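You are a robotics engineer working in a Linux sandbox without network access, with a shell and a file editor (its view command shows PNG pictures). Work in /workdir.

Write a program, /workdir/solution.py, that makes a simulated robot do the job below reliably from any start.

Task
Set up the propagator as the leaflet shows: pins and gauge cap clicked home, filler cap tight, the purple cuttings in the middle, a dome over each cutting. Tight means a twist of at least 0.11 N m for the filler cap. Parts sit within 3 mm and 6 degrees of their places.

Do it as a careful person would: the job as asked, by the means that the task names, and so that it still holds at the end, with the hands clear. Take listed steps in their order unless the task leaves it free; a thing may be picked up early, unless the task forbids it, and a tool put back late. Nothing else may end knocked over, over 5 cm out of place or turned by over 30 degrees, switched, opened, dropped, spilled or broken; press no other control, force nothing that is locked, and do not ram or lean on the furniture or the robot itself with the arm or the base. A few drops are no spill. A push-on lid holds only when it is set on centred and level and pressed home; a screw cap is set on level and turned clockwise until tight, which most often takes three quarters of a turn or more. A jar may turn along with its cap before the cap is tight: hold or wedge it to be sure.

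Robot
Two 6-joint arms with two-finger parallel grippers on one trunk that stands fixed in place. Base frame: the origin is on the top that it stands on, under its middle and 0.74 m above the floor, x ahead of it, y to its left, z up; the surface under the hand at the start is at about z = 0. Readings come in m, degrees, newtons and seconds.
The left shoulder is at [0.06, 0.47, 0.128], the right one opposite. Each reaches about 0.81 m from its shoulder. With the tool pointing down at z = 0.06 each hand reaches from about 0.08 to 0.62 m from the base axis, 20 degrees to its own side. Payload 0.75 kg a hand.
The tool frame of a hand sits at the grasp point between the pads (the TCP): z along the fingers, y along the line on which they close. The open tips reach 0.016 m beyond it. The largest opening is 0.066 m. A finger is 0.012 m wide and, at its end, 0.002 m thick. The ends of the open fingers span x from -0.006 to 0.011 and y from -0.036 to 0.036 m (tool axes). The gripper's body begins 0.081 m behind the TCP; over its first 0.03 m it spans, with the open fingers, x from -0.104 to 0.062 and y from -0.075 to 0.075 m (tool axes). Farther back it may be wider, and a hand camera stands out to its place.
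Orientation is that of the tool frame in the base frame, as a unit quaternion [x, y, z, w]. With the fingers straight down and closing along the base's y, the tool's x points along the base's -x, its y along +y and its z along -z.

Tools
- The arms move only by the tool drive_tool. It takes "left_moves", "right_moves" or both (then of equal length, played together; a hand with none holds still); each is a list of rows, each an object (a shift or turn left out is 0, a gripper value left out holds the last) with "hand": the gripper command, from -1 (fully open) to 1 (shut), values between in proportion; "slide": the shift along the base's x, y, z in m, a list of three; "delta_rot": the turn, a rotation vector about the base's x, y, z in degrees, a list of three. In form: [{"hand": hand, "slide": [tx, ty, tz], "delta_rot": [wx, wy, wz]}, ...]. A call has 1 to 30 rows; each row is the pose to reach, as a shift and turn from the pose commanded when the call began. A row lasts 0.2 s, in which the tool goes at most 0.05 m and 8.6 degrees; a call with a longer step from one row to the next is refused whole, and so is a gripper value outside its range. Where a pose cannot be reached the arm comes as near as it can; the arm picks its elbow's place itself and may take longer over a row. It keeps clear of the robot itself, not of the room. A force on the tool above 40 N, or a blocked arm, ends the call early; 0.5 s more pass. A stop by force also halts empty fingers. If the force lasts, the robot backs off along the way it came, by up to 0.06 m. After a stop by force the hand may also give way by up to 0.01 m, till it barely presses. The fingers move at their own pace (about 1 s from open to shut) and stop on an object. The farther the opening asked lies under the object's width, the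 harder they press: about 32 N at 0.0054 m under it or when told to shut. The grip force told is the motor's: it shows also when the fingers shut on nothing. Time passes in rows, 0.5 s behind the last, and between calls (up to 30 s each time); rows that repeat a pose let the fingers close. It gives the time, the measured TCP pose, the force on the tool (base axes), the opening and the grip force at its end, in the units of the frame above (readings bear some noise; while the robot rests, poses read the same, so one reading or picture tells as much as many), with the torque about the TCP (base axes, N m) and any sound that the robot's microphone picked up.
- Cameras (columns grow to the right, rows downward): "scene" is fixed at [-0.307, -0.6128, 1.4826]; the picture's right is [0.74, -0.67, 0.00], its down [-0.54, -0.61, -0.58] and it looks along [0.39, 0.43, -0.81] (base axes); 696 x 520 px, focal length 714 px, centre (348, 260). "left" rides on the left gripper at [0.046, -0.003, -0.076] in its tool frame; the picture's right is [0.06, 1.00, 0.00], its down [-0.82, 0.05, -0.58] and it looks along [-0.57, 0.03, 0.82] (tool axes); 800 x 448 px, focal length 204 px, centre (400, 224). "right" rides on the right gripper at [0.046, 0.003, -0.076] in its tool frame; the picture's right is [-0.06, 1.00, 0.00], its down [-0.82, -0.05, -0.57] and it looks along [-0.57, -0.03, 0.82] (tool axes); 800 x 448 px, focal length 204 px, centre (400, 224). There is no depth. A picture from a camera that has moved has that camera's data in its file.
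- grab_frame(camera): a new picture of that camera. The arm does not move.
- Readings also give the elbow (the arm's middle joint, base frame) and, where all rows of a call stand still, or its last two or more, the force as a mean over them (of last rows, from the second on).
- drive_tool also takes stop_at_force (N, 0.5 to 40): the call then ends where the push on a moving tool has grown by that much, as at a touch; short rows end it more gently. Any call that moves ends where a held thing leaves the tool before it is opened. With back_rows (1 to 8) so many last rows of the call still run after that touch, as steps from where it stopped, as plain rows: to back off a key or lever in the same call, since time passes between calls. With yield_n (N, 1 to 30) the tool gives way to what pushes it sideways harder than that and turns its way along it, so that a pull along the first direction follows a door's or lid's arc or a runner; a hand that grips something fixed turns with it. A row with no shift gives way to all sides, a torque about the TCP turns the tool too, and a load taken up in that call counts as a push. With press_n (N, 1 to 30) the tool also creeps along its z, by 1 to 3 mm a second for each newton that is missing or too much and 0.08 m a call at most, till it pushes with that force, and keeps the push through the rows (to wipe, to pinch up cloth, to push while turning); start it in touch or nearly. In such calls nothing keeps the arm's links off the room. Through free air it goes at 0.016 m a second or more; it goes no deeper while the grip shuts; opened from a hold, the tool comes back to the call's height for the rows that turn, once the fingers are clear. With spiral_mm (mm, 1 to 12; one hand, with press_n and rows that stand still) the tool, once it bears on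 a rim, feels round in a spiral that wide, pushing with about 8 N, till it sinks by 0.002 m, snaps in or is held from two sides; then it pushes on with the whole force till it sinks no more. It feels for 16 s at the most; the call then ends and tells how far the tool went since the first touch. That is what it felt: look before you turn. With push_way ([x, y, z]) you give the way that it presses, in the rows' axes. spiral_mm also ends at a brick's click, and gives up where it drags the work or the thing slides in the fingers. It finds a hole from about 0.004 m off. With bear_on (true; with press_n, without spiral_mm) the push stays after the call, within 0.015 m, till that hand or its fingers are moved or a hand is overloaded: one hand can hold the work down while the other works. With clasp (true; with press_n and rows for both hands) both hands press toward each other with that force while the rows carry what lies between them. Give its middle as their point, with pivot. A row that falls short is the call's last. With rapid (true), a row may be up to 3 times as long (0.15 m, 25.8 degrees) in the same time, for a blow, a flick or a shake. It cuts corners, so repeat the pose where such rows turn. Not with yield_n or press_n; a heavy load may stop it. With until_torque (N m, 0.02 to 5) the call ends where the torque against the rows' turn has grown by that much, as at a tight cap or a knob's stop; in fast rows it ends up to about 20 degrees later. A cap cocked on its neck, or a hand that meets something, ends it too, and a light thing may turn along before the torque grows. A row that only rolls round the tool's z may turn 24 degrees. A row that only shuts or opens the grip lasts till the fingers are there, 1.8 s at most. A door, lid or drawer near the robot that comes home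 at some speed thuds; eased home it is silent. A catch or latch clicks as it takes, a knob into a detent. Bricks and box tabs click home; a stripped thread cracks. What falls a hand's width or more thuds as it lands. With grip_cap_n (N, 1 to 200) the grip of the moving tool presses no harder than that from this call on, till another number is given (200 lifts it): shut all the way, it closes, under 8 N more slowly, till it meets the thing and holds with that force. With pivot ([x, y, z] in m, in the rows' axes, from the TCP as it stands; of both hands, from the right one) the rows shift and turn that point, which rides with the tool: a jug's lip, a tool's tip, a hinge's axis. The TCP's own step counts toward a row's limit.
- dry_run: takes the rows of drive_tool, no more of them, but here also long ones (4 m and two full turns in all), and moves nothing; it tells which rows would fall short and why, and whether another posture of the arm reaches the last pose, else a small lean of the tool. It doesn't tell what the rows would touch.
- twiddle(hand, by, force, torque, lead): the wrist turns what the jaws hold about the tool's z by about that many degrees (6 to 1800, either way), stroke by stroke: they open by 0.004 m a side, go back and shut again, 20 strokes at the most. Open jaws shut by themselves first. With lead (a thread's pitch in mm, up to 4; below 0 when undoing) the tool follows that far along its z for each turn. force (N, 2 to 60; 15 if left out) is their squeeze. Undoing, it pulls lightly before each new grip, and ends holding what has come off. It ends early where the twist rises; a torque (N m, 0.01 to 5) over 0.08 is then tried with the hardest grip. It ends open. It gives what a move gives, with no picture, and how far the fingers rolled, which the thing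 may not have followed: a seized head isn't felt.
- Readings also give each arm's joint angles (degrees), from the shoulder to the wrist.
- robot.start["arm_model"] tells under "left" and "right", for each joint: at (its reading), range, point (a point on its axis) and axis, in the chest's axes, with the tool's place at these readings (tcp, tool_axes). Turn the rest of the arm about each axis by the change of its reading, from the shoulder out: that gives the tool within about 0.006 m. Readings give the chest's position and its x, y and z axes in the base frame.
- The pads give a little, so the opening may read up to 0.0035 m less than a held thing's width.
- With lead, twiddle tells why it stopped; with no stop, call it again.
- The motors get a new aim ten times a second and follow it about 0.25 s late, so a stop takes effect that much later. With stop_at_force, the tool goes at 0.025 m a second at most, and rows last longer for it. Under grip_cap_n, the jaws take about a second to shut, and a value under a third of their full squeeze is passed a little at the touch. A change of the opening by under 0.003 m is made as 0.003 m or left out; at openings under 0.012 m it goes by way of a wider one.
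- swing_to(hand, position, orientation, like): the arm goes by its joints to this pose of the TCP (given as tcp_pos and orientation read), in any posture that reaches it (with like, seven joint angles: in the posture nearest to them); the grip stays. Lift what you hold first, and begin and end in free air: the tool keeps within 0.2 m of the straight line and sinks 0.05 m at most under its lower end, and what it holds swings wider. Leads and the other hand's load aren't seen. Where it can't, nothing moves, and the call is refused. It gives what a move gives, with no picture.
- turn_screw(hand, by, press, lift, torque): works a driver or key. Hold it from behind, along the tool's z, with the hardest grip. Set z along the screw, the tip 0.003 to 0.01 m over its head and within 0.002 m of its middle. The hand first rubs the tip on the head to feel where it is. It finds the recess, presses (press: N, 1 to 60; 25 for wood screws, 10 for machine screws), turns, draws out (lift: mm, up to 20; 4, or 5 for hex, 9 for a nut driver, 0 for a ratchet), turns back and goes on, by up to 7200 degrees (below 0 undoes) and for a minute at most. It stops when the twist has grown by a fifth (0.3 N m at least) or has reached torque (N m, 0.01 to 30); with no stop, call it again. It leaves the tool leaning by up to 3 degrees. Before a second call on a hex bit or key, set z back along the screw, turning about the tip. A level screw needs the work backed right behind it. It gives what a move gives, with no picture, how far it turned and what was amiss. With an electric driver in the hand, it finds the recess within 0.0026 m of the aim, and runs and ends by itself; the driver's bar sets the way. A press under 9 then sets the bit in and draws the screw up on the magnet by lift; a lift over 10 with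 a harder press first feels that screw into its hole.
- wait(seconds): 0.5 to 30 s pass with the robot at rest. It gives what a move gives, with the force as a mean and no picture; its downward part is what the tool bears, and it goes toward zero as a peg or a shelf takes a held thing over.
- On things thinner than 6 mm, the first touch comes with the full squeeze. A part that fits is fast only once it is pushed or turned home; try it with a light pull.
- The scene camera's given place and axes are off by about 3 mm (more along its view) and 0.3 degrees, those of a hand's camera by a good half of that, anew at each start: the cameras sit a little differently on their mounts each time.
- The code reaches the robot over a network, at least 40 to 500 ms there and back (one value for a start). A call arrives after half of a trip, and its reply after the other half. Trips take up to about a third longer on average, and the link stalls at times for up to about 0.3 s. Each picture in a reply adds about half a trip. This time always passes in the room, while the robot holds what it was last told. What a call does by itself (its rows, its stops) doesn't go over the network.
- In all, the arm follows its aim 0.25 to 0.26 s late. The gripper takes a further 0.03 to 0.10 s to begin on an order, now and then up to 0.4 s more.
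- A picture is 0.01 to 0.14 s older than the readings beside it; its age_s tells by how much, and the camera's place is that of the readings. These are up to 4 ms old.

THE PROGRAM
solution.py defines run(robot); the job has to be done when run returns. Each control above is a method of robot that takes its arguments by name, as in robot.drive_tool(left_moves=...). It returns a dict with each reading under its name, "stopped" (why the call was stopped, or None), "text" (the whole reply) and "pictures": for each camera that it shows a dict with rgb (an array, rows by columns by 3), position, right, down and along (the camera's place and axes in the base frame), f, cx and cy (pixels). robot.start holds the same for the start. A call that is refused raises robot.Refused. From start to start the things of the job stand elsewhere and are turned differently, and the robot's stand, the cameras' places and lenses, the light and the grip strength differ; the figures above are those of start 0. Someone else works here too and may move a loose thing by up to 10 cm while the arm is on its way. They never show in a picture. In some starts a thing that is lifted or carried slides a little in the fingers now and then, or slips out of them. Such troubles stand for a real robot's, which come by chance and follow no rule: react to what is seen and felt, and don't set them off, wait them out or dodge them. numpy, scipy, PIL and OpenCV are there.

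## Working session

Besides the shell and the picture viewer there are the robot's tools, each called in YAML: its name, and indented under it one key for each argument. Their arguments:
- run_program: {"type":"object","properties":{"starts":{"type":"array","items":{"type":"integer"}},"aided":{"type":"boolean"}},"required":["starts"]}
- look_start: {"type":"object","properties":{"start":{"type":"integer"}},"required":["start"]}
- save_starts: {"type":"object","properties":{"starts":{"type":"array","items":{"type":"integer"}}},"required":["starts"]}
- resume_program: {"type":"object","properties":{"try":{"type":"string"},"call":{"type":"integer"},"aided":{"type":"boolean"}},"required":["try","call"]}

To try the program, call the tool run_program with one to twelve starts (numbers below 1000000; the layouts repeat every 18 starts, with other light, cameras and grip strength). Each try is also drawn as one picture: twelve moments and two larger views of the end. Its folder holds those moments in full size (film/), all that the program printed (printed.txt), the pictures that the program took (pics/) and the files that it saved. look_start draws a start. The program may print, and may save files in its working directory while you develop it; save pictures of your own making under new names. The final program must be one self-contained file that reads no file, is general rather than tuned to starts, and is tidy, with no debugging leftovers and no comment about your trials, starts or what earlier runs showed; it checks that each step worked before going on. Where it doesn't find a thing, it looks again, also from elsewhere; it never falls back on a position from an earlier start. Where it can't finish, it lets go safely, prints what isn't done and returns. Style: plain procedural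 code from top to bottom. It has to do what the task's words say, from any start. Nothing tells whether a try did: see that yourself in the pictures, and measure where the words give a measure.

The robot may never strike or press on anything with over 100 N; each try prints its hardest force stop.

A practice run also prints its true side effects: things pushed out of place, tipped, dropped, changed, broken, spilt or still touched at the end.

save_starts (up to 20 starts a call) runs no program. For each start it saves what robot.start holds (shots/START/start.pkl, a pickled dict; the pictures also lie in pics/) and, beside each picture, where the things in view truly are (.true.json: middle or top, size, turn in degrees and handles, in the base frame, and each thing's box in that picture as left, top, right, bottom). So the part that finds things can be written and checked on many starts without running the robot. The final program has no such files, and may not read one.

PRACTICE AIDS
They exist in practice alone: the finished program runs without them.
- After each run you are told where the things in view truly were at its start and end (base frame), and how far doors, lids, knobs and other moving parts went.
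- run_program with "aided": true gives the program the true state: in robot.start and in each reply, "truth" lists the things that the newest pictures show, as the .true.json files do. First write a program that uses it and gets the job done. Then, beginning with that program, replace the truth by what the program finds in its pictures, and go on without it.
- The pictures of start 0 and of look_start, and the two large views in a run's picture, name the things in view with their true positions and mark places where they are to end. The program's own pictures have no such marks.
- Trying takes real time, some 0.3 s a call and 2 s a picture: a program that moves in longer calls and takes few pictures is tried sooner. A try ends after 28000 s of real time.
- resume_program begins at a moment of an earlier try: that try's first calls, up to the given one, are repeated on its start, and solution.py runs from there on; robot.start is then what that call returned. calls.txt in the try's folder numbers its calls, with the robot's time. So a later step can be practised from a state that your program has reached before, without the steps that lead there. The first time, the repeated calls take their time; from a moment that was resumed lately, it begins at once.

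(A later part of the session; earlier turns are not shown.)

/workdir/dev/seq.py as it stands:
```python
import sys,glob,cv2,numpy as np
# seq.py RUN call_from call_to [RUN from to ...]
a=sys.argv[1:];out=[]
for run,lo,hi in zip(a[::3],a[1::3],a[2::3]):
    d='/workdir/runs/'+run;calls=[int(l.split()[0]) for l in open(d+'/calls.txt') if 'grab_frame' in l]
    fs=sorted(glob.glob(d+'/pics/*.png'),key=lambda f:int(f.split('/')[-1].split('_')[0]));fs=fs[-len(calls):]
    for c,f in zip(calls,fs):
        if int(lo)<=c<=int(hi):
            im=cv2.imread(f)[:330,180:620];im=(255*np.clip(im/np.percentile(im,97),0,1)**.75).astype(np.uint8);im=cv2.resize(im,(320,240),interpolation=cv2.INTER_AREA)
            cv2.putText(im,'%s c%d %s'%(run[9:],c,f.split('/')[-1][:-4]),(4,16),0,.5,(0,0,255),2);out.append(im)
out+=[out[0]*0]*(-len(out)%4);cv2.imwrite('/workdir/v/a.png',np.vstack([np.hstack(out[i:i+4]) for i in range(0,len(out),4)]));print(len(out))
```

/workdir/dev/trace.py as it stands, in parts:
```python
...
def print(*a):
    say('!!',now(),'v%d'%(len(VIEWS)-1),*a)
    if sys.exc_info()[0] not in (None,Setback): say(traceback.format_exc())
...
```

View /workdir/v/a.png

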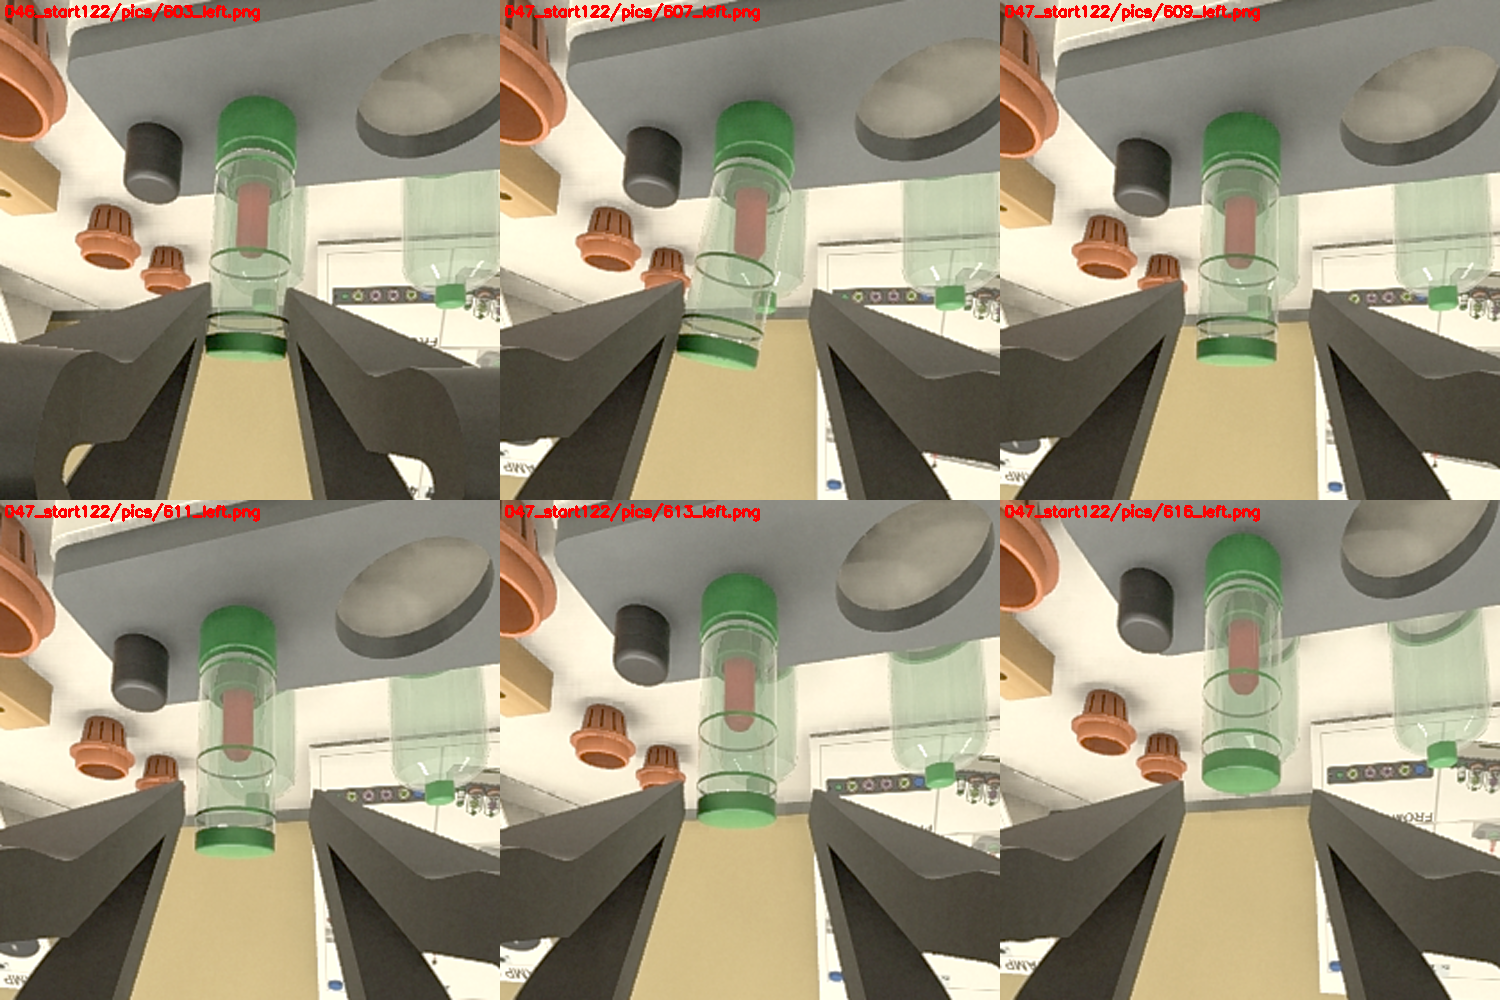

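```bash
cd /workdir && cat > solution.py <<'EOF'
def run(robot):
    print(robot.start['text'][:330])
    robot.grab_frame(camera='left')
    r = robot.wait(seconds=2)
    print('width', r['left_width'], r['left_grip_force'], r['left_tcp_pos'], r['left_orientation'], r.get('heard'))
    robot.grab_frame(camera='left')
    robot.grab_frame(camera='scene')
EOF
```

```text
(no output)
```

resume_program:
  try: "046_start122"
  call: 556

```text
start 122: the program ran to its end; ended at 823 s after 4 calls; force stops 0; side effects: planter hood is still touched; picture: runs/048_start122/film.png
truly, at the start (base frame, m): propagator trough middle [0.331, 0.189, 0.03], turned -91.0 degrees; propagator deck middle [0.206, 0.105, 0.013], turned 96.0 degrees; wick pot middle [0.09, -0.132, 0.02], turned 67.0 degrees; green cutting middle [0.31, 0.428, 0.055], turned 90.0 degrees; plant dome middle [0.52, 0.53, 0.046], turned -58.0 degrees; wick pot middle [0.331, -0.05, 0.02], turned 92.0 degrees; purple cutting middle [0.073, 0.259, 0.05], turned -95.0 degrees; plant dome middle [0.484, 0.242, 0.046], turned -54.0 degrees; wick pot middle [0.474, -0.1, 0.02], turned -89.0 degrees; purple cutting middle [0.376, 0.428, 0.055], turned -110.0 degrees; plant dome middle [0.436, 0.133, 0.046], turned 44.0 degrees; wick pot middle [0.548, -0.089, 0.02], turned 106.0 degrees; green cutting middle [0.499, 0.416, 0.05], turned 68.0 degrees; plant dome middle [0.434, 0.036, 0.046], turned 148.0 degrees; gauge tube middle [0.359, -0.186, 0.036], turned -53.0 degrees; gauge float middle [0.397, -0.118, 0.048], turned 88.0 degrees
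truly, at the end (base frame, m): propagator trough middle [0.331, 0.189, 0.03], turned -91.0 degrees; propagator deck middle [0.332, 0.188, 0.065], turned -91.0 degrees; wick pot middle [0.09, -0.132, 0.02], turned 67.0 degrees; plant dome middle [0.52, 0.53, 0.046], turned -58.0 degrees; wick pot middle [0.331, -0.05, 0.02], turned 92.0 degrees; purple cutting middle [0.073, 0.259, 0.05], turned -95.0 degrees; plant dome middle [0.484, 0.242, 0.046], turned -54.0 degrees; wick pot middle [0.474, -0.1, 0.02], turned -89.0 degrees; purple cutting middle [0.376, 0.428, 0.055], turned -110.0 degrees; plant dome middle [0.436, 0.133, 0.046], turned 44.0 degrees; wick pot middle [0.548, -0.089, 0.02], turned 106.0 degrees; green cutting middle [0.499, 0.416, 0.05], turned 68.0 degrees; plant dome middle [0.434, 0.036, 0.046], turned 148.0 degrees; gauge tube middle [0.328, 0.054, 0.052], turned 32.0 degrees; gauge float middle [0.327, 0.054, 0.063], turned 72.0 degrees; deck pin middle [0.328, 0.023, 0.065], turned -125.0 degrees
time: 820.3
left_tcp_pos: [0.3319, 0.0759, 0.1677]
left_orientation: [0.114, 0.917, -0.033, 0.381]
left_wrist_force: [0.1, -0.2, -7.4]
left_torque: [-0.17, -0.08, -0.19]
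left_width: 0.0354
left_grip_force: 0.0
left_joint angles: [69.8, 9.3, 0.0, 101.2, -48.3, 53.0, 80.2]
left_elbow: [0.097, 0.3691, 0.414]
right_tcp_pos: [0.2872,
width 0.0354 0.1 [0.3322, 0.0759, 0.1693] [0.113, 0.917, -0.034, 0.381] None
```

```bash
cd /workdir && cp runs/good_046.py solution.py && python - <<'EOF'
import glob,cv2,numpy as np
fs=sorted(glob.glob('/workdir/runs/048_start122/pics/*left.png'),key=lambda f:int(f.split('/')[-1].split('_')[0]))[-2:]
fs=fs+['/workdir/runs/046_start122/pics/611_left.png']
out=[]
for f in fs:
    im=cv2.imread(f)[20:300,260:540];im=(255*np.clip(im/np.percentile(im,97),0,1)**.6).astype(np.uint8);im=cv2.resize(im,(500,500),interpolation=cv2.INTER_CUBIC);cv2.putText(im,f[-30:],(4,16),0,.5,(0,0,255),2);out.append(im)
cv2.imwrite('/workdir/v/a.png',np.hstack(out))
EOF
```

```text
(no output)
```

View /workdir/v/a.png

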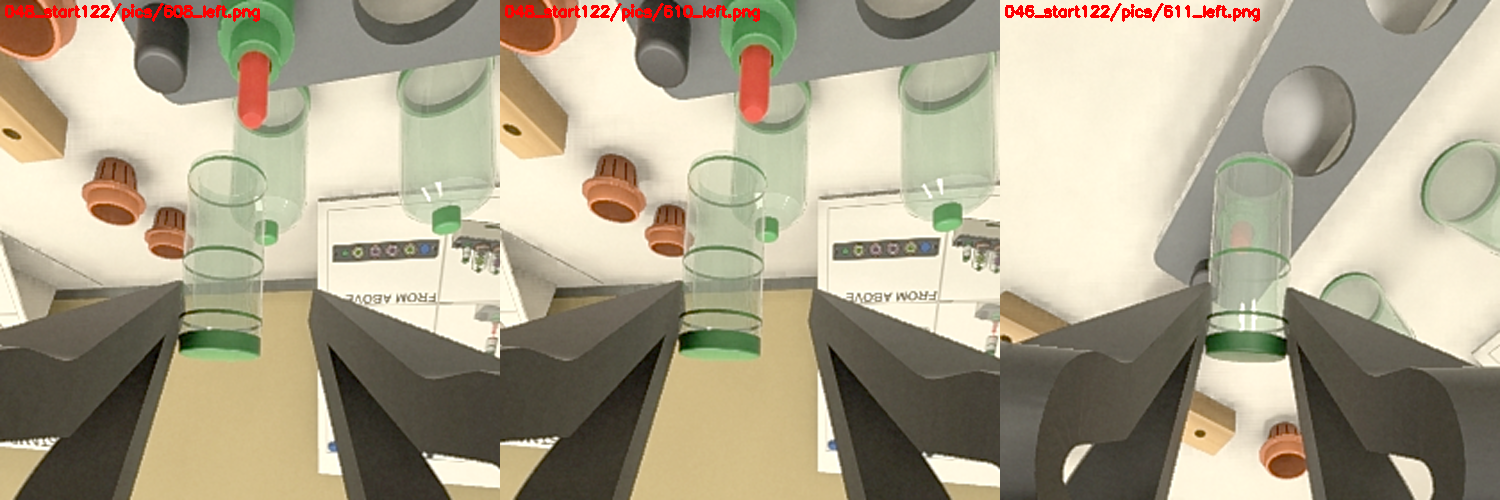

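```bash
cd /workdir && cat runs/042_start100/printed.txt; grep -c . runs/042_start100/calls.txt; python - <<'EOF'
import glob,cv2,numpy as np
d='/workdir/runs/042_start100'
calls=[int(l.split()[0]) for l in open(d+'/calls.txt') if 'grab_frame' in l]
print([c for c in calls if 480<c<800])
EOF
ls runs | grep -E "^04[3-5]"; tail -n 5 runs/04[345]*/printed.txt | cut -c1-200
```

```text
the filler cap is tight: 0.28 N m after 550 degrees
the gauge cap does not sit right; trying again
the propagator is set up
1246
[481, 487, 497, 503, 509, 512, 521, 528, 533, 539, 543, 558, 563, 575, 578, 584, 587, 593, 597, 600, 603, 609, 615, 621, 624, 632, 648, 663, 669, 672, 675, 678, 686, 691, 703, 706, 712, 718, 724, 727, 730, 738, 749, 755, 760, 767, 770, 774, 779, 784, 790, 794]
043_start93
044_start93
045_start93
==> runs/043_start93/printed.txt <==
stopped in row 6 (left hand): the held thing left the tool; the commanded pose is now the measured one | [0.5, -2.4, 1.9] 0.0 [0.2116, 0.1953, 0.0462] None

==> runs/044_start93/printed.txt <==
before None | [1.1, -0.7, 6.1] [0.17, 0.33, 0.02] 0.0249 3.4 [0.3296, 0.2801, 0.0975] None
open None | [1.7, 0.3, 0.8] [0.14, 0.12, -0.04] 0.0439 0.0 [0.3305, 0.2811, 0.0973] None
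after None | [1.4, -1.2, 0.7] [0.16, 0.06, -0.03] 0.0439 0.1 [0.3304, 0.281, 0.0972] None

==> runs/045_start93/printed.txt <==
None | [1.4, -0.4, 1.1] [0.18, 0.09, -0.03] 0.0439 0.0 [0.3302, 0.281, 0.0975] None
```

```bash
cd /workdir && python dev/seq.py 042_start100 600 680
```

```text
16
```

View /workdir/v/a.png

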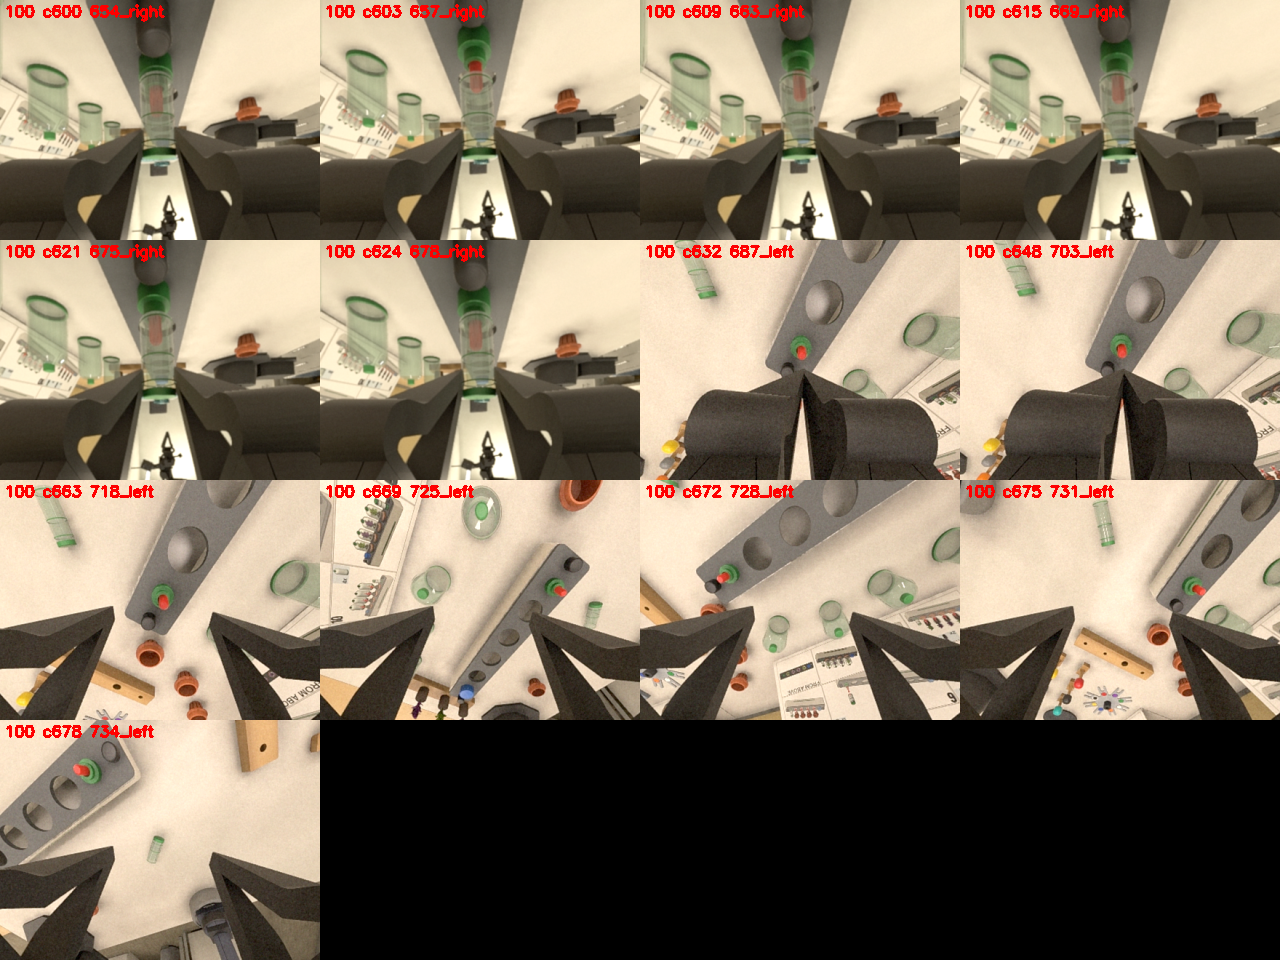

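```bash
cd /workdir && sed -n 622,632p runs/042_start100/calls.txt; cat > solution.py <<'EOF'
def run(robot):
    r = robot.start
    print('width', r['right_width'], r['right_grip_force'], r['right_tcp_pos'], r['right_orientation'], r.get('heard'))
    robot.grab_frame(camera='right')
    r = robot.wait(seconds=2)
    print('width', r['right_width'], r['right_grip_force'], r['right_tcp_pos'], r['right_orientation'], r.get('heard'))
    robot.grab_frame(camera='right')
    r = robot.drive_tool(right_moves=[{'hand': 1}] * 3, grip_cap_n=10)
    print('width', r['right_width'], r['right_grip_force'], r['right_tcp_pos'], r['right_orientation'], r.get('heard'))
    robot.grab_frame(camera='right')
EOF
```

```text
622 988.5 s drive_tool
623 989.7 s wait
624 990.0 s grab_frame
625 993.2 s drive_tool
626 995.4 s drive_tool
627 1001.0 s drive_tool
628 1001.3 s dry_run
629 1003.1 s drive_tool
630 1008.7 s drive_tool
631 1010.0 s wait
632 1010.2 s grab_frame
```

resume_program:
  try: "042_start100"
  call: 626

```text
start 100: the program ran to its end; ended at 1002 s after 5 calls; force stops 0; side effects: none; picture: runs/049_start100/film.png
truly, at the start (base frame, m): propagator trough middle [0.33, 0.196, 0.03], turned -86.0 degrees; propagator deck middle [0.235, 0.192, 0.013], turned -92.0 degrees; wick pot middle [0.14, 0.27, 0.02], turned 93.0 degrees; green cutting middle [0.329, 0.458, 0.055], turned 89.0 degrees; plant dome middle [0.462, 0.383, 0.046], turned 178.0 degrees; wick pot middle [0.565, -0.128, 0.02], turned 95.0 degrees; purple cutting middle [0.263, 0.458, 0.055], turned 169.0 degrees; plant dome middle [0.475, 0.273, 0.046], turned -85.0 degrees; wick pot middle [0.382, -0.04, 0.02], turned -102.0 degrees; purple cutting middle [0.395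, 0.457, 0.055], turned -111.0 degrees; plant dome middle [0.487, 0.169, 0.046], turned -74.0 degrees; wick pot middle [0.482, -0.066, 0.02], turned -139.0 degrees; green cutting middle [0.461, 0.456, 0.055], turned -31.0 degrees; plant dome middle [0.467, 0.054, 0.046], turned 112.0 degrees; gauge tube middle [0.423, -0.212, 0.036], turned 144.0 degrees; gauge float middle [0.423, -0.147, 0.048], turned 89.0 degrees
truly, at the end (base frame, m): propagator trough middle [0.33, 0.196, 0.03], turned -87.0 degrees; propagator deck middle [0.331, 0.196, 0.065], turned -87.0 degrees; wick pot middle [0.14, 0.27, 0.02], turned 93.0 degrees; green cutting middle [0.329, 0.458, 0.055], turned 89.0 degrees; plant dome middle [0.462, 0.383, 0.046], turned 178.0 degrees; wick pot middle [0.565, -0.128, 0.02], turned 95.0 degrees; purple cutting middle [0.263, 0.458, 0.055], turned 169.0 degrees; plant dome middle [0.475, 0.273, 0.046], turned -85.0 degrees; wick pot middle [0.382, -0.04, 0.02], turned -102.0 degrees; purple cutting middle [0.395, 0.457, 0.055], turned -111.0 degrees; plant dome middle [0.487, 0.169, 0.046], turned -74.0 degrees; wick pot middle [0.482, -0.066, 0.02], turned -139.0 degrees; green cutting middle [0.461, 0.456, 0.055], turned -31.0 degrees; plant dome middle [0.467, 0.054, 0.046], turned 112.0 degrees; gauge tube middle [0.338, 0.063, 0.052], turned 162.0 degrees; gauge float middle [0.339, 0.063, 0.063], turned 85.0 degrees
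width 0.0354 0.0 [0.3331, 0.0516, 0.172] [0.653, -0.619, -0.314, -0.302] None
width 0.0354 0.0 [0.3334, 0.0519, 0.1741] [0.653, -0.618, -0.315, -0.304] None
width 0.0 19.1 [0.3336, 0.0518, 0.1758] [0.651, -0.621, -0.315, -0.304] None
```

```bash
cd /workdir && cp runs/good_046.py solution.py && cat > dev/last.py <<'EOF'
import sys,glob,cv2,numpy as np
# last.py RUN N [cols]: the last N hand pictures, cropped
fs=sorted([f for f in glob.glob('/workdir/runs/%s/pics/*.png'%sys.argv[1]) if 'scene' not in f],key=lambda f:int(f.split('/')[-1].split('_')[0]))[-int(sys.argv[2]):]
cols=int(sys.argv[3]) if len(sys.argv)>3 else 4;n=1400//max(cols,4);out=[]
for f in fs:
    im=cv2.imread(f)[10:300,255:545];im=(255*np.clip(im/np.percentile(im,97),0,1)**.6).astype(np.uint8);im=cv2.resize(im,(n,n),interpolation=cv2.INTER_CUBIC);cv2.putText(im,f.split('/')[-1],(4,16),0,.5,(0,0,255),2);out.append(im)
out+=[out[0]*0]*(-len(out)%cols);cv2.imwrite('/workdir/v/a.png',np.vstack([np.hstack(out[i:i+cols]) for i in range(0,len(out),cols)]))
EOF
python dev/last.py 049_start100 3 3
```

```text
(no output)
```

View /workdir/v/a.png

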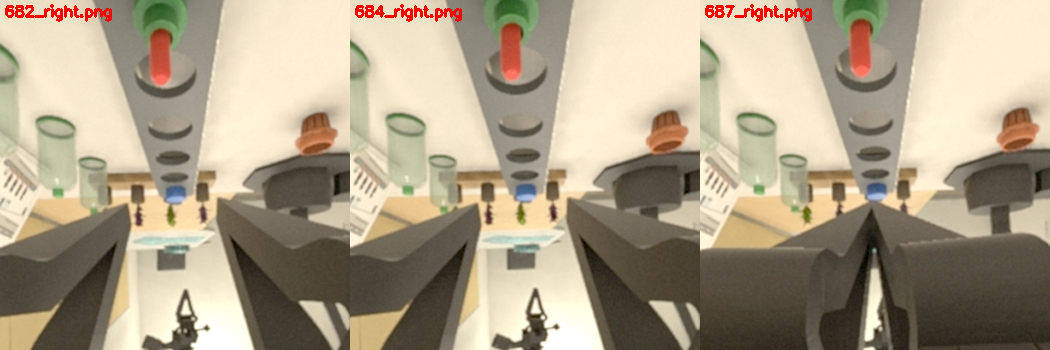

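```bash
cd /workdir && cat > solution.py <<'EOF'
def run(robot):
    r = robot.wait(seconds=3)
    print(r['left_tcp_pos'])
    robot.grab_frame(camera='left')
    for k in range(3):
        r = robot.drive_tool(left_moves=[{'slide': [0, 0, -0.0015]}] * 2)
        print(k, r['left_width'], r['left_tcp_pos'], r['stopped'], r.get('heard'))
        robot.grab_frame(camera='left')
EOF
```

```text
(no output)
```

resume_program:
  try: "046_start122"
  call: 555

```text
start 122: the program ran to its end; ended at 826 s after 8 calls; force stops 0; side effects: none; picture: runs/050_start122/film.png
truly, at the start (base frame, m): propagator trough middle [0.331, 0.189, 0.03], turned -91.0 degrees; propagator deck middle [0.206, 0.105, 0.013], turned 96.0 degrees; wick pot middle [0.09, -0.132, 0.02], turned 67.0 degrees; green cutting middle [0.31, 0.428, 0.055], turned 90.0 degrees; plant dome middle [0.52, 0.53, 0.046], turned -58.0 degrees; wick pot middle [0.331, -0.05, 0.02], turned 92.0 degrees; purple cutting middle [0.073, 0.259, 0.05], turned -95.0 degrees; plant dome middle [0.484, 0.242, 0.046], turned -54.0 degrees; wick pot middle [0.474, -0.1, 0.02], turned -89.0 degrees; purple cutting middle [0.376, 0.428, 0.055], turned -110.0 degrees; plant dome middle [0.436, 0.133, 0.046], turned 44.0 degrees; wick pot middle [0.548, -0.089, 0.02], turned 106.0 degrees; green cutting middle [0.499, 0.416, 0.05], turned 68.0 degrees; plant dome middle [0.434, 0.036, 0.046], turned 148.0 degrees; gauge tube middle [0.359, -0.186, 0.036], turned -53.0 degrees; gauge float middle [0.397, -0.118, 0.048], turned 88.0 degrees
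truly, at the end (base frame, m): propagator trough middle [0.331, 0.189, 0.03], turned -91.0 degrees; propagator deck middle [0.332, 0.188, 0.065], turned -91.0 degrees; wick pot middle [0.09, -0.132, 0.02], turned 67.0 degrees; green cutting middle [0.31, 0.428, 0.055], turned 90.0 degrees; plant dome middle [0.52, 0.53, 0.046], turned -58.0 degrees; wick pot middle [0.331, -0.05, 0.02], turned 92.0 degrees; purple cutting middle [0.073, 0.259, 0.05], turned -95.0 degrees; plant dome middle [0.484, 0.242, 0.046], turned -54.0 degrees; wick pot middle [0.474, -0.1, 0.02], turned -89.0 degrees; purple cutting middle [0.376, 0.428, 0.055], turned -110.0 degrees; plant dome middle [0.436, 0.133, 0.046], turned 44.0 degrees; wick pot middle [0.548, -0.089, 0.02], turned 106.0 degrees; green cutting middle [0.499, 0.416, 0.05], turned 68.0 degrees; plant dome middle [0.434, 0.036, 0.046], turned 148.0 degrees; gauge tube middle [0.328, 0.054, 0.052], turned 31.0 degrees; gauge float middle [0.328, 0.054, 0.063], turned 72.0 degrees
[0.3345, 0.0762, 0.1263]
0 0.0354 [0.3344, 0.0764, 0.1254] None None
1 0.0354 [0.3342, 0.0768, 0.1242] None None
2 0.0354 [0.3342, 0.0763, 0.1239] None None
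```

```bash
cd /workdir && python dev/last.py 050_start122 4 4 && cp v/a.png v/b.png && cat > solution.py <<'EOF'
def run(robot):
    for w in (0.041, 0.048, 0.056, 0.066):
        r = robot.drive_tool(left_moves=[{'hand': 1 - 2 * w / 0.066}] * 3)
        print(r['left_width'], r['left_tcp_pos'], r['stopped'], r.get('heard'))
        robot.grab_frame(camera='left')
EOF
```

```text
(no output)
```

resume_program:
  try: "046_start122"
  call: 555

```text
start 122: the program ran to its end; ended at 825 s after 8 calls; force stops 0; side effects: none; picture: runs/051_start122/film.png
truly, at the start (base frame, m): propagator trough middle [0.331, 0.189, 0.03], turned -91.0 degrees; propagator deck middle [0.206, 0.105, 0.013], turned 96.0 degrees; wick pot middle [0.09, -0.132, 0.02], turned 67.0 degrees; green cutting middle [0.31, 0.428, 0.055], turned 90.0 degrees; plant dome middle [0.52, 0.53, 0.046], turned -58.0 degrees; wick pot middle [0.331, -0.05, 0.02], turned 92.0 degrees; purple cutting middle [0.073, 0.259, 0.05], turned -95.0 degrees; plant dome middle [0.484, 0.242, 0.046], turned -54.0 degrees; wick pot middle [0.474, -0.1, 0.02], turned -89.0 degrees; purple cutting middle [0.376, 0.428, 0.055], turned -110.0 degrees; plant dome middle [0.436, 0.133, 0.046], turned 44.0 degrees; wick pot middle [0.548, -0.089, 0.02], turned 106.0 degrees; green cutting middle [0.499, 0.416, 0.05], turned 68.0 degrees; plant dome middle [0.434, 0.036, 0.046], turned 148.0 degrees; gauge tube middle [0.359, -0.186, 0.036], turned -53.0 degrees; gauge float middle [0.397, -0.118, 0.048], turned 88.0 degrees
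truly, at the end (base frame, m): propagator trough middle [0.331, 0.189, 0.03], turned -91.0 degrees; propagator deck middle [0.332, 0.188, 0.065], turned -91.0 degrees; wick pot middle [0.09, -0.132, 0.02], turned 67.0 degrees; green cutting middle [0.31, 0.428, 0.055], turned 90.0 degrees; plant dome middle [0.52, 0.53, 0.046], turned -58.0 degrees; wick pot middle [0.331, -0.05, 0.02], turned 92.0 degrees; purple cutting middle [0.073, 0.259, 0.05], turned -95.0 degrees; plant dome middle [0.484, 0.242, 0.046], turned -54.0 degrees; wick pot middle [0.474, -0.1, 0.02], turned -89.0 degrees; purple cutting middle [0.376, 0.428, 0.055], turned -110.0 degrees; plant dome middle [0.436, 0.133, 0.046], turned 44.0 degrees; wick pot middle [0.548, -0.089, 0.02], turned 106.0 degrees; green cutting middle [0.499, 0.416, 0.05], turned 68.0 degrees; plant dome middle [0.434, 0.036, 0.046], turned 148.0 degrees; gauge tube middle [0.328, 0.054, 0.052], turned 32.0 degrees; gauge float middle [0.327, 0.054, 0.063], turned 72.0 degrees
0.0414 [0.3347, 0.0759, 0.1268] None None
0.0483 [0.3346, 0.076, 0.1264] None None
0.0564 [0.3349, 0.0758, 0.1265] None None
0.066 [0.3348, 0.0759, 0.1261] None None
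```

```bash
cd /workdir && cp runs/good_046.py solution.py && python dev/last.py 051_start122 4 4 && python -c "
import cv2,numpy as np
cv2.imwrite('v/a.png',np.vstack([cv2.imread('v/b.png'),cv2.imread('v/a.png')]))"
```

```text
(no output)
```

View /workdir/v/a.png

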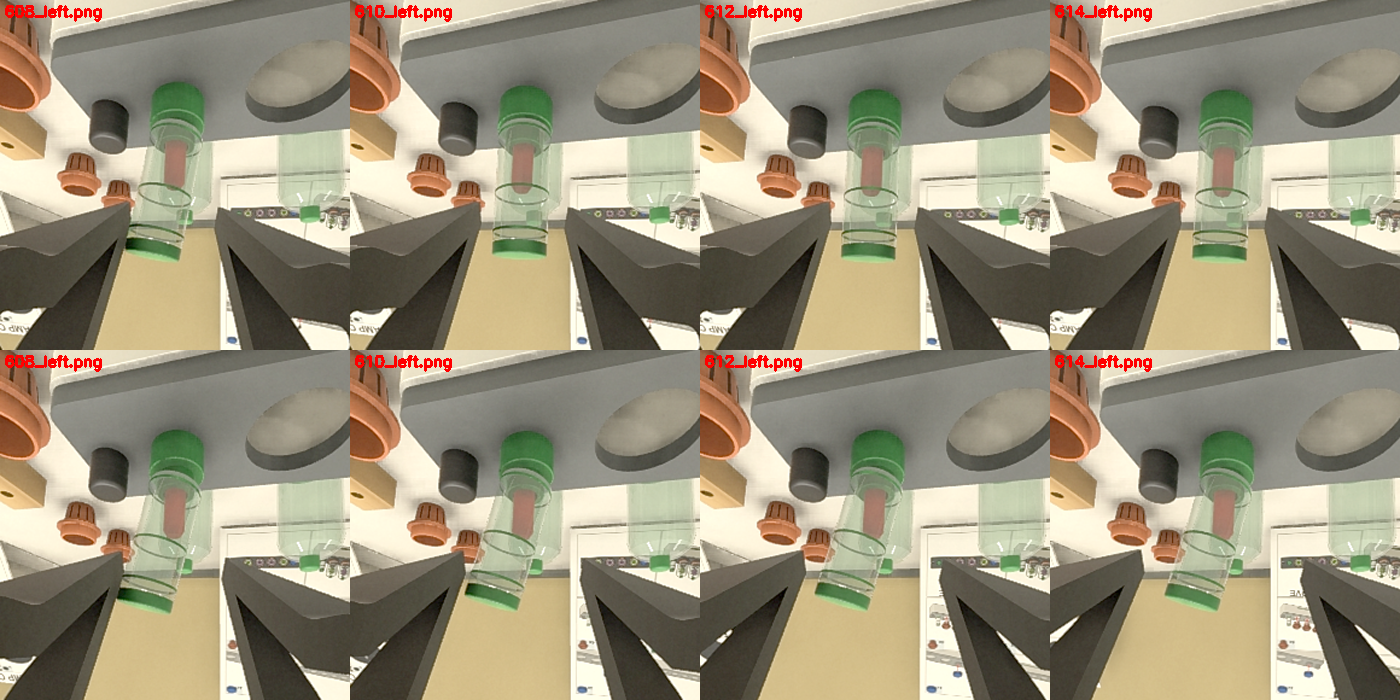

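```bash
cd /workdir && sed -n 1296,1305p solution.py; sed -n 1418,1559p solution.py; grep -n "^def set_part" -A14 solution.py; grep -n "^def own_pose" -A8 solution.py;  grep -n "^def loosen" -A10 solution.py; grep -n "^def make_way_for" -A6 solution.py; cat dev/trace.py
```

```text
    return pose(UP * (HOLD[kind][0] * MM + 3 * MM * min(abs(slant), 0.5)), tool_axes(yaw, lean)) @ pose(-pinch)


def off_the_table(kind, tool):
    """The tool's pose, raised as far as the open fingertips need."""
    half = (HOLD[kind][1] * MM + SPARE_OPENING) / 2
    corners = [[x * MM, y, TIP] for x in (-1, 8) for y in (-half, half)]
    return shifted(tool, UP * max(0.8 * MM - apply(tool, corners)[:, 2].min(), 0))




def pictures_from(hand, tools):
    views = []
    make_way_for(hand)
    grip(hand, MAX_OPENING)
    for tool in tools:
        while clearance(height_maps(), apply(tool, gripper_points(MAX_OPENING))) < 20 * MM and tool[2, 3] < 0.3:
            tool = shifted(tool, UP * 0.02)
        try:
            travel(hand, tool)
        except Setback:
            pass
        views.append(look(hand))
        world['open view'][hand] = views[-1]
    return views


def survey(turned=0):
    return [view for hand, stations in SURVEY.items() for view in pictures_from(
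        hand, [pose((x, y, z), tool_axes(yaw + turned, lean)) for x, y, z, yaw, lean in stations])]


def look_around(spot):
    """Pictures of one spot from four sides, as far as the nearer arm gets there."""
    hand, stations = min(HANDS, key=lambda hand: norm(spot - SHOULDER[hand])), []
    height = 0.17 + np.clip(spot[2] - 0.06, 0, 0.05)
    ways = [turn(UP * bearing * DEG)[:, 0] for bearing in range(0, 360, 30)]
    around = spot + np.mgrid[-1:2:2, -1:2:2, -1:2:2].reshape(3, -1).T * 0.015
    for offset, yaw in [(reach * way, yaw) for reach in (0.05, 0.1, 0.16) for way in ways for yaw in range(0, 360, 30)]:
        tool = pose([*(spot + offset)[:2], height], tool_axes(yaw))
        joints = joints_for(hand, tool)
        if comfortable(joints) and min(norm((tool[:3, 3] - foot)[:2]) for foot in (SHOULDER[hand], 0)) > 0.17:
            view = dict(world['open view'][hand], joints=joints)
            camera = camera_pose(view)
            if sample(view['free'], project(view, camera, around)[0]).all():
                stations.append((camera[:2, 3] - spot[:2], joints[5], tool))
    chosen = {min(range(len(stations)), key=lambda k: norm(stations[k][0] - 0.13 * way[:2]) + 0.01 * abs(stations[k][1]))
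              for way in ways[::3] if stations}
    return pictures_from(hand, [stations[k][2] for k in sorted(chosen, key=lambda k: stations[k][1])])


def sight(view, part, *doubts, least=0.5, caution=0.05):
    """Find a part in a view, allowing in turn for each of these doubts about its pose. The best fit is kept, but one
    that needs the larger doubts has to be better by the caution. Returns None if too little of the part is in view."""
    if len(part_edges(part, view)['pixels']) < (30 if part['kind'] == 'deck' else 15):
        return None
    start, best, slots = remember(), (least, None), part['slots']
    for k, sigma in enumerate(doubts[:1] + doubts):
        handicap = 0.05 * k + (caution - 0.05) * (k > 1)
        if best[0] > 0.95 - handicap:
            break
        loosen(slots, sigma)
        spread = world['cov'][np.ix_(slots, slots)] + 1e-10 * np.eye(6)
        share, change = match(view, part, rough=k > 0) or 0, (world['mean'] - start[0])[slots]
        merit = share - handicap - 0.01 * max(change @ np.linalg.solve(spread, change) - 9, 0)
        if merit > best[0]:
            best = merit, remember()
        recall(start)
    if best[1]:
        recall(best[1])
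    return bool(best[1])


def forget(part):
    world['parts'] = [other for other in world['parts'] if other is not part]


def still_there(part, views):
    nearest, memory = clearest_views(part, views, 3), remember()
    shares = [match(view, part, least=2) for view in nearest]
    recall(memory)
    shares = [share for share in shares if share is not None]
    return len(shares) < 2 or max(shares) > 0.35


def search(site, suspect=None, turned=0):
    """Look again: round the last known place of a part that gave trouble, or else all over the table.
    A part that has slipped out may also have dropped into its site."""
    kind, spot = site[0], middle(suspect) if suspect else None
    views = look_around(spot) if suspect else survey(turned)
    for part in world['parts']:
        if part is suspect or not part['done'] and (not suspect or norm(middle(part) - spot) < 0.15) \
                and not still_there(part, views):
            forget(part)
    known = len(world['parts'])
    hints = [(kind, part_pose(suspect), doubt(2, 2, 3, 3))] if suspect else []
    for height in (0, FIT[kind][2]) if placed('deck') else ():
        hints.append((kind, shifted(site_pose(site), UP * height * MM), doubt(1, 2, 3, 1)))
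    find_parts(views, missing_kinds(), spot, hints)
    for part in world['parts'][known:]:
        for view in clearest_views(part, views, 4):
            begin_view(view)
            match(view, part, (2, 1.5), least=0.5)
        around = np.hypot(TABLE_X[:, None] - middle(part)[0], TABLE_Y - middle(part)[1]) < RADIUS[part['kind']] + 15 * MM
        world['room'][around] = np.minimum(world['room'][around], RACK_HEIGHT * in_rack(part['kind'], own_pose(part)))


def find_base():
    """If the trough has been lost from sight: find it, or the deck on it, at its new place."""
    if world['base lost']:
        base = (placed('deck') + placed('trough'))[0]
        old, views = part_pose(base), look_around(middle(base))
        guesses = [(base['kind'], old, doubt(1, 0.05, 0.1, 0.3))] + sightings(views, [base['kind']], middle(base), old[2, 3])
        quality, frame = max([try_sighting(*guess, views) for guess in guesses if guess[1][:3, 0] @ old[:3, 0] > 0],
                             key=lambda entry: entry[0])
        require(quality > 0.3, 'the trough is not to be seen')
        set_part(base, frame, doubt(2, 0.05, 0.1, 1))
        watch_base(clearest_views(base, views, 1)[0])


# ---------------------------------------------------------------- taking and setting down

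# For each kind (mm): how well it is lined up, how far above its final place it counts as in, and where it is let go.
FIT = {'deck': (1.0, 3.5, 0.5), 'pin': (0.6, 17.5, 9), 'filler cap': (0.7, 8, 3), 'tube': (0.6, 47, 1.5),
       'float': (0.8, 65, 2), 'gauge cap': (0.6, 6.5, 3), 'pot': (1.5, 6, 1), 'cutting': (1.5, 8, 3), 'dome': (0.9, 5.5, 1)}
# How far a part may be seen from its final place: sideways and upwards (mm), and in tilt (degrees).
LIMITS = np.array([2.5, 2.5, 5])
# The rise in torque over that of the free thread at which the filler cap counts as tight (N m).
TIGHT = 0.16


def placed(kind):
    return [part for part in of_kind(kind) if part['done']]


def site_pose(site):
    """Where the leaflet wants a part: on the trough for the deck, and on the deck for everything else."""
    return part_pose(placed('trough' if site[0] == 'deck' else 'deck')[0]) @ seat(site)


def watch_base(view):
    """Measure the trough again, or the deck once that is on it; all that is in place goes along with it."""
    base = (placed('deck') + placed('trough'))[0]
    doubts = doubt(0.3, 0.05, 0.02, 0.1), doubt(1.5, 0.5, 0.05, 0.5), doubt(5, 0.1, 0.05, 2)
    world['base lost'] = sight(view, base, *doubts, least=0.33 if base['kind'] == 'deck' else 0.6) is False
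    require(not world['base lost'], 'the trough has moved')
    for part in world['parts']:
        if part['done'] and part is not base:
            frame = site_pose(part['site']) if 'site' in part else shifted(part_pose(base), -UP * base['site'][2] * MM)
            set_part(part, frame, doubt(0.5, 0.5, 0.5, 1))

301:def set_part(part, frame, sigma, hand=None):
302-    """Start the part's estimate afresh: in the base frame or, when held, in that hand's frame."""
303-    part.update(frame=frame, hand=hand)
304-    loosen(part['slots'], sigma, keep=0.0)
305-
306-
307-def own_pose(part):
308-    return nudged(part['frame'], world['mean'][part['slots']])
309-
310-
311-def part_pose(part):
312-    return tool_pose(part['hand']) @ own_pose(part) if part['hand'] else own_pose(part)
313-
314-
315-def middle(part):
307:def own_pose(part):
308-    return nudged(part['frame'], world['mean'][part['slots']])
309-
310-
311-def part_pose(part):
312-    return tool_pose(part['hand']) @ own_pose(part) if part['hand'] else own_pose(part)
313-
314-
315-def middle(part):
263:def loosen(slots, sigma, keep=1.0):
264-    """Add doubt to some unknowns (a value for each, or a column for each way in which they may be off together),
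265-    keeping only a share of what was known about them."""
266-    ways = np.diag(sigma) if np.ndim(sigma) == 1 else sigma
267-    world['mean'][slots] *= keep
268-    world['cov'][slots] *= keep
269-    world['cov'][:, slots] *= keep
270-    world['cov'][np.ix_(slots, slots)] += ways @ ways.T
271-
272-
273-def doubt(across, up, tilt, yaw):
1275:def make_way_for(hand):
1276-    other = HANDS[hand == 'left']
1277-    if norm(tool_pose(other)[:3, 3] - PARKING[other][:3, 3]) > 0.05:
1278-        travel(other, PARKING[other])
1279-
1280-
1281-def squared(part):
def pp(p):
    F=part_pose(p);return '%s@%s'%(p['kind'],np.round(middle(p)*1e3).astype(int))+(' ax%s'%np.round(F[:3,2],2) if F[2,2]<.99 else '')
def wrap(name,before=None,after=None):
    f=globals()[name]
    def g(*a,**k):
        if before: before(*a,**k)
        r=f(*a,**k)
        if after: after(r,*a,**k)
        return r
    globals()[name]=g
def now(): return CALL0+len(LOG)-1
def toolstr(T): return 'yaw%d tilt%d'%(np.arctan2(-T[0,1],T[1,1])/DEG,np.arccos(-T[2,2])/DEG)
SH=[]
_m2=match
def match(view,part=None,*a,**k):
    s=_m2(view,part,*a,**k);SH.append(-1 if s is None else round(float(s),2));return s
def s0(view,part,*a,**k): SH.clear();s0.p=own_pose(part)
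def s1(r,view,part,*a,**k):
    d=twist_to(s0.p,own_pose(part));VIEWS[view['n']][1]=snapshot()
    if VERBOSE or not r or max(SH+[0])<.6 or norm(d[:3])>.0015 or norm(d[3:])>2*DEG: say('  v%d'%view['n'],'held' if part['hand'] else 'see',part['kind'],SH,'' if r else 'UNSEEN' if r is None else 'FAIL',np.round(d[:3]*1e3,1),np.round(d[3:]/DEG,1))
wrap('sight',s0,s1)
wrap('understand',None,lambda r,v:say('PARTS',*['%s q%.2f;'%(pp(p),p['quality']) for p in world['parts']],'MISSING',missing_kinds()))
wrap('end_share',None,lambda r,*a:say('end_share',r))
wrap('search',lambda *a,**k:say('SEARCH',now(),'v%d'%len(VIEWS),a[0],k),lambda r,*a,**k:say('  after search',[pp(p) for p in world['parts'] if p['kind']==a[0][0]],missing_kinds()))
wrap('plan_transfer',None,lambda r,p,g:say('PLAN',now(),'v%d'%len(VIEWS),pp(p),r[0],'take',toolstr(squared(p)@r[1]),'put',toolstr(r[2]),'via %s'%np.round(r[3][:3,3],3) if r[3] is not None else ''))
wrap('grip',None,lambda r,h,w,*a:say('  shut',r*1e3,world['reply'][h+'_grip_force']) if w==0 else 0)
wrap('lower',None,lambda r,h,p,s,put,gap:say('  lower',np.round(gap*1e3),'off',(inverse(site_pose(s))@part_pose(p))[:3,3]*1e3))
wrap('line_up',None,lambda r,h,p,s,put,gap:say('  lined',now(),'v%d'%(len(VIEWS)-1),(inverse(site_pose(s))@part_pose(p))[:3,3]*1e3))
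def mf(p,s):
    o=inverse(site_pose(s))@part_pose(p);return np.array([norm(o[:2,3])*1e3,o[2,3]*1e3,np.arccos(min(o[2,2],1))/DEG])
wrap('inspect',None,lambda r,h,p,s:say('  MISFIT',now(),'v%d'%(len(VIEWS)-1),p['kind'],mf(p,s),leaf_shares(p,[VIEWS[-1][0]]) if p['kind']=='cutting' else ''))
wrap('descend',None,lambda r,h,t:r or say('  BLOCKED',now(),world['reply'][h+'_wrist_force']))
def lv0(view,part): lv0.F=part['frame'];lv0.m=cv2.minMaxLoc(cv2.matchTemplate(leaves_in_hand(view,part,85),part['leaves'],cv2.TM_CCOEFF_NORMED));VIEWS[view['n']][1]=snapshot()
def lv(r,view,part):
    d=twist_to(lv0.F,part['frame'])
    if VERBOSE or not r or norm(d[:3])>.0025: say('  v%d leaves'%view['n'],r,lv0.m[1],np.array(lv0.m[3])-30,d[:3]*1e3,d[4]/DEG)
wrap('follow_leaves',lv0,lv)
wrap('push',None,lambda r,h,t,f:say('  push',now(),f,world['reply'][h+'_wrist_force'],(tool_pose(h)[:3,3]-t[:3,3])*1e3,toolstr(tool_pose(h))))
wrap('install',lambda s,*a:(checkpoint(s),say('== INSTALL',s)))
MOVES=[]
_print=print
def print(*a):
    say('!!',now(),'v%d'%(len(VIEWS)-1),*a)
    if sys.exc_info()[0] not in (None,Setback): say(traceback.format_exc())
import sys
wrap('still_there',None,lambda r,p,v:p['done'] and say('  still',p['kind'],r,SH[-3:]))
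TQ=[]
wrap('roll',None,lambda r,*a:TQ.append(r))
wrap('screw_tight',None,lambda r,*a:say('  screwed',len(TQ),np.round(np.percentile(TQ,30),2),TQ[-6:]))
RESUME=None
VERBOSE=0
STOP=None
def run(robot):
    global CALL0
    LOG.append(('start',{},{}));t=time.process_time()
    try:
        if RESUME:
            CALL0=RESUME[1];world.update(pickle.loads(pickle.load(open(glob.glob('/workdir/runs/%s*/dev.pkl'%RESUME[0])[0],'rb'))['cps'][CALL0]))
            world.update(robot=robot,reply=robot.start,cache={},snapped=False,room=world['room']*1e-3);world['base lost']=False;world.setdefault('tried',[]);call('wait',seconds=.5)
        else: prepare(robot)
        if STOP: del SITES[STOP:]
        assemble();STOP or check_domes();withdraw();_print('ALL DONE')
    except Setback as e: print(e);withdraw()
    except Exception: say(traceback.format_exc());_print(traceback.format_exc()[-120:])
    checkpoint('end');say('cpu',time.process_time()-t);dump()
import glob

def legcheck(r,hand,goal):
    if r is None or not CHECKLEGS: return
    maps=height_maps();pts=np.vstack([gripper_points(world['reply'][hand+'_width'])]+[apply(own_pose(p),hull_points(p['kind'])) for p in world['parts'] if p['hand']==hand])
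    c=[min(clearance(maps,apply(true_tool(hand,j),pts),0.) for j in leg[1:]) for leg in r]
    if c and min(c)<0: say('  LEG',now(),hand,np.array(c)*1e3)
CHECKLEGS=0
_travel=travel
def travel(hand,goal):
    global CHECKLEGS
    CHECKLEGS=1
    try: _travel(hand,goal)
    finally: CHECKLEGS=0
wrap('route',None,legcheck)
```

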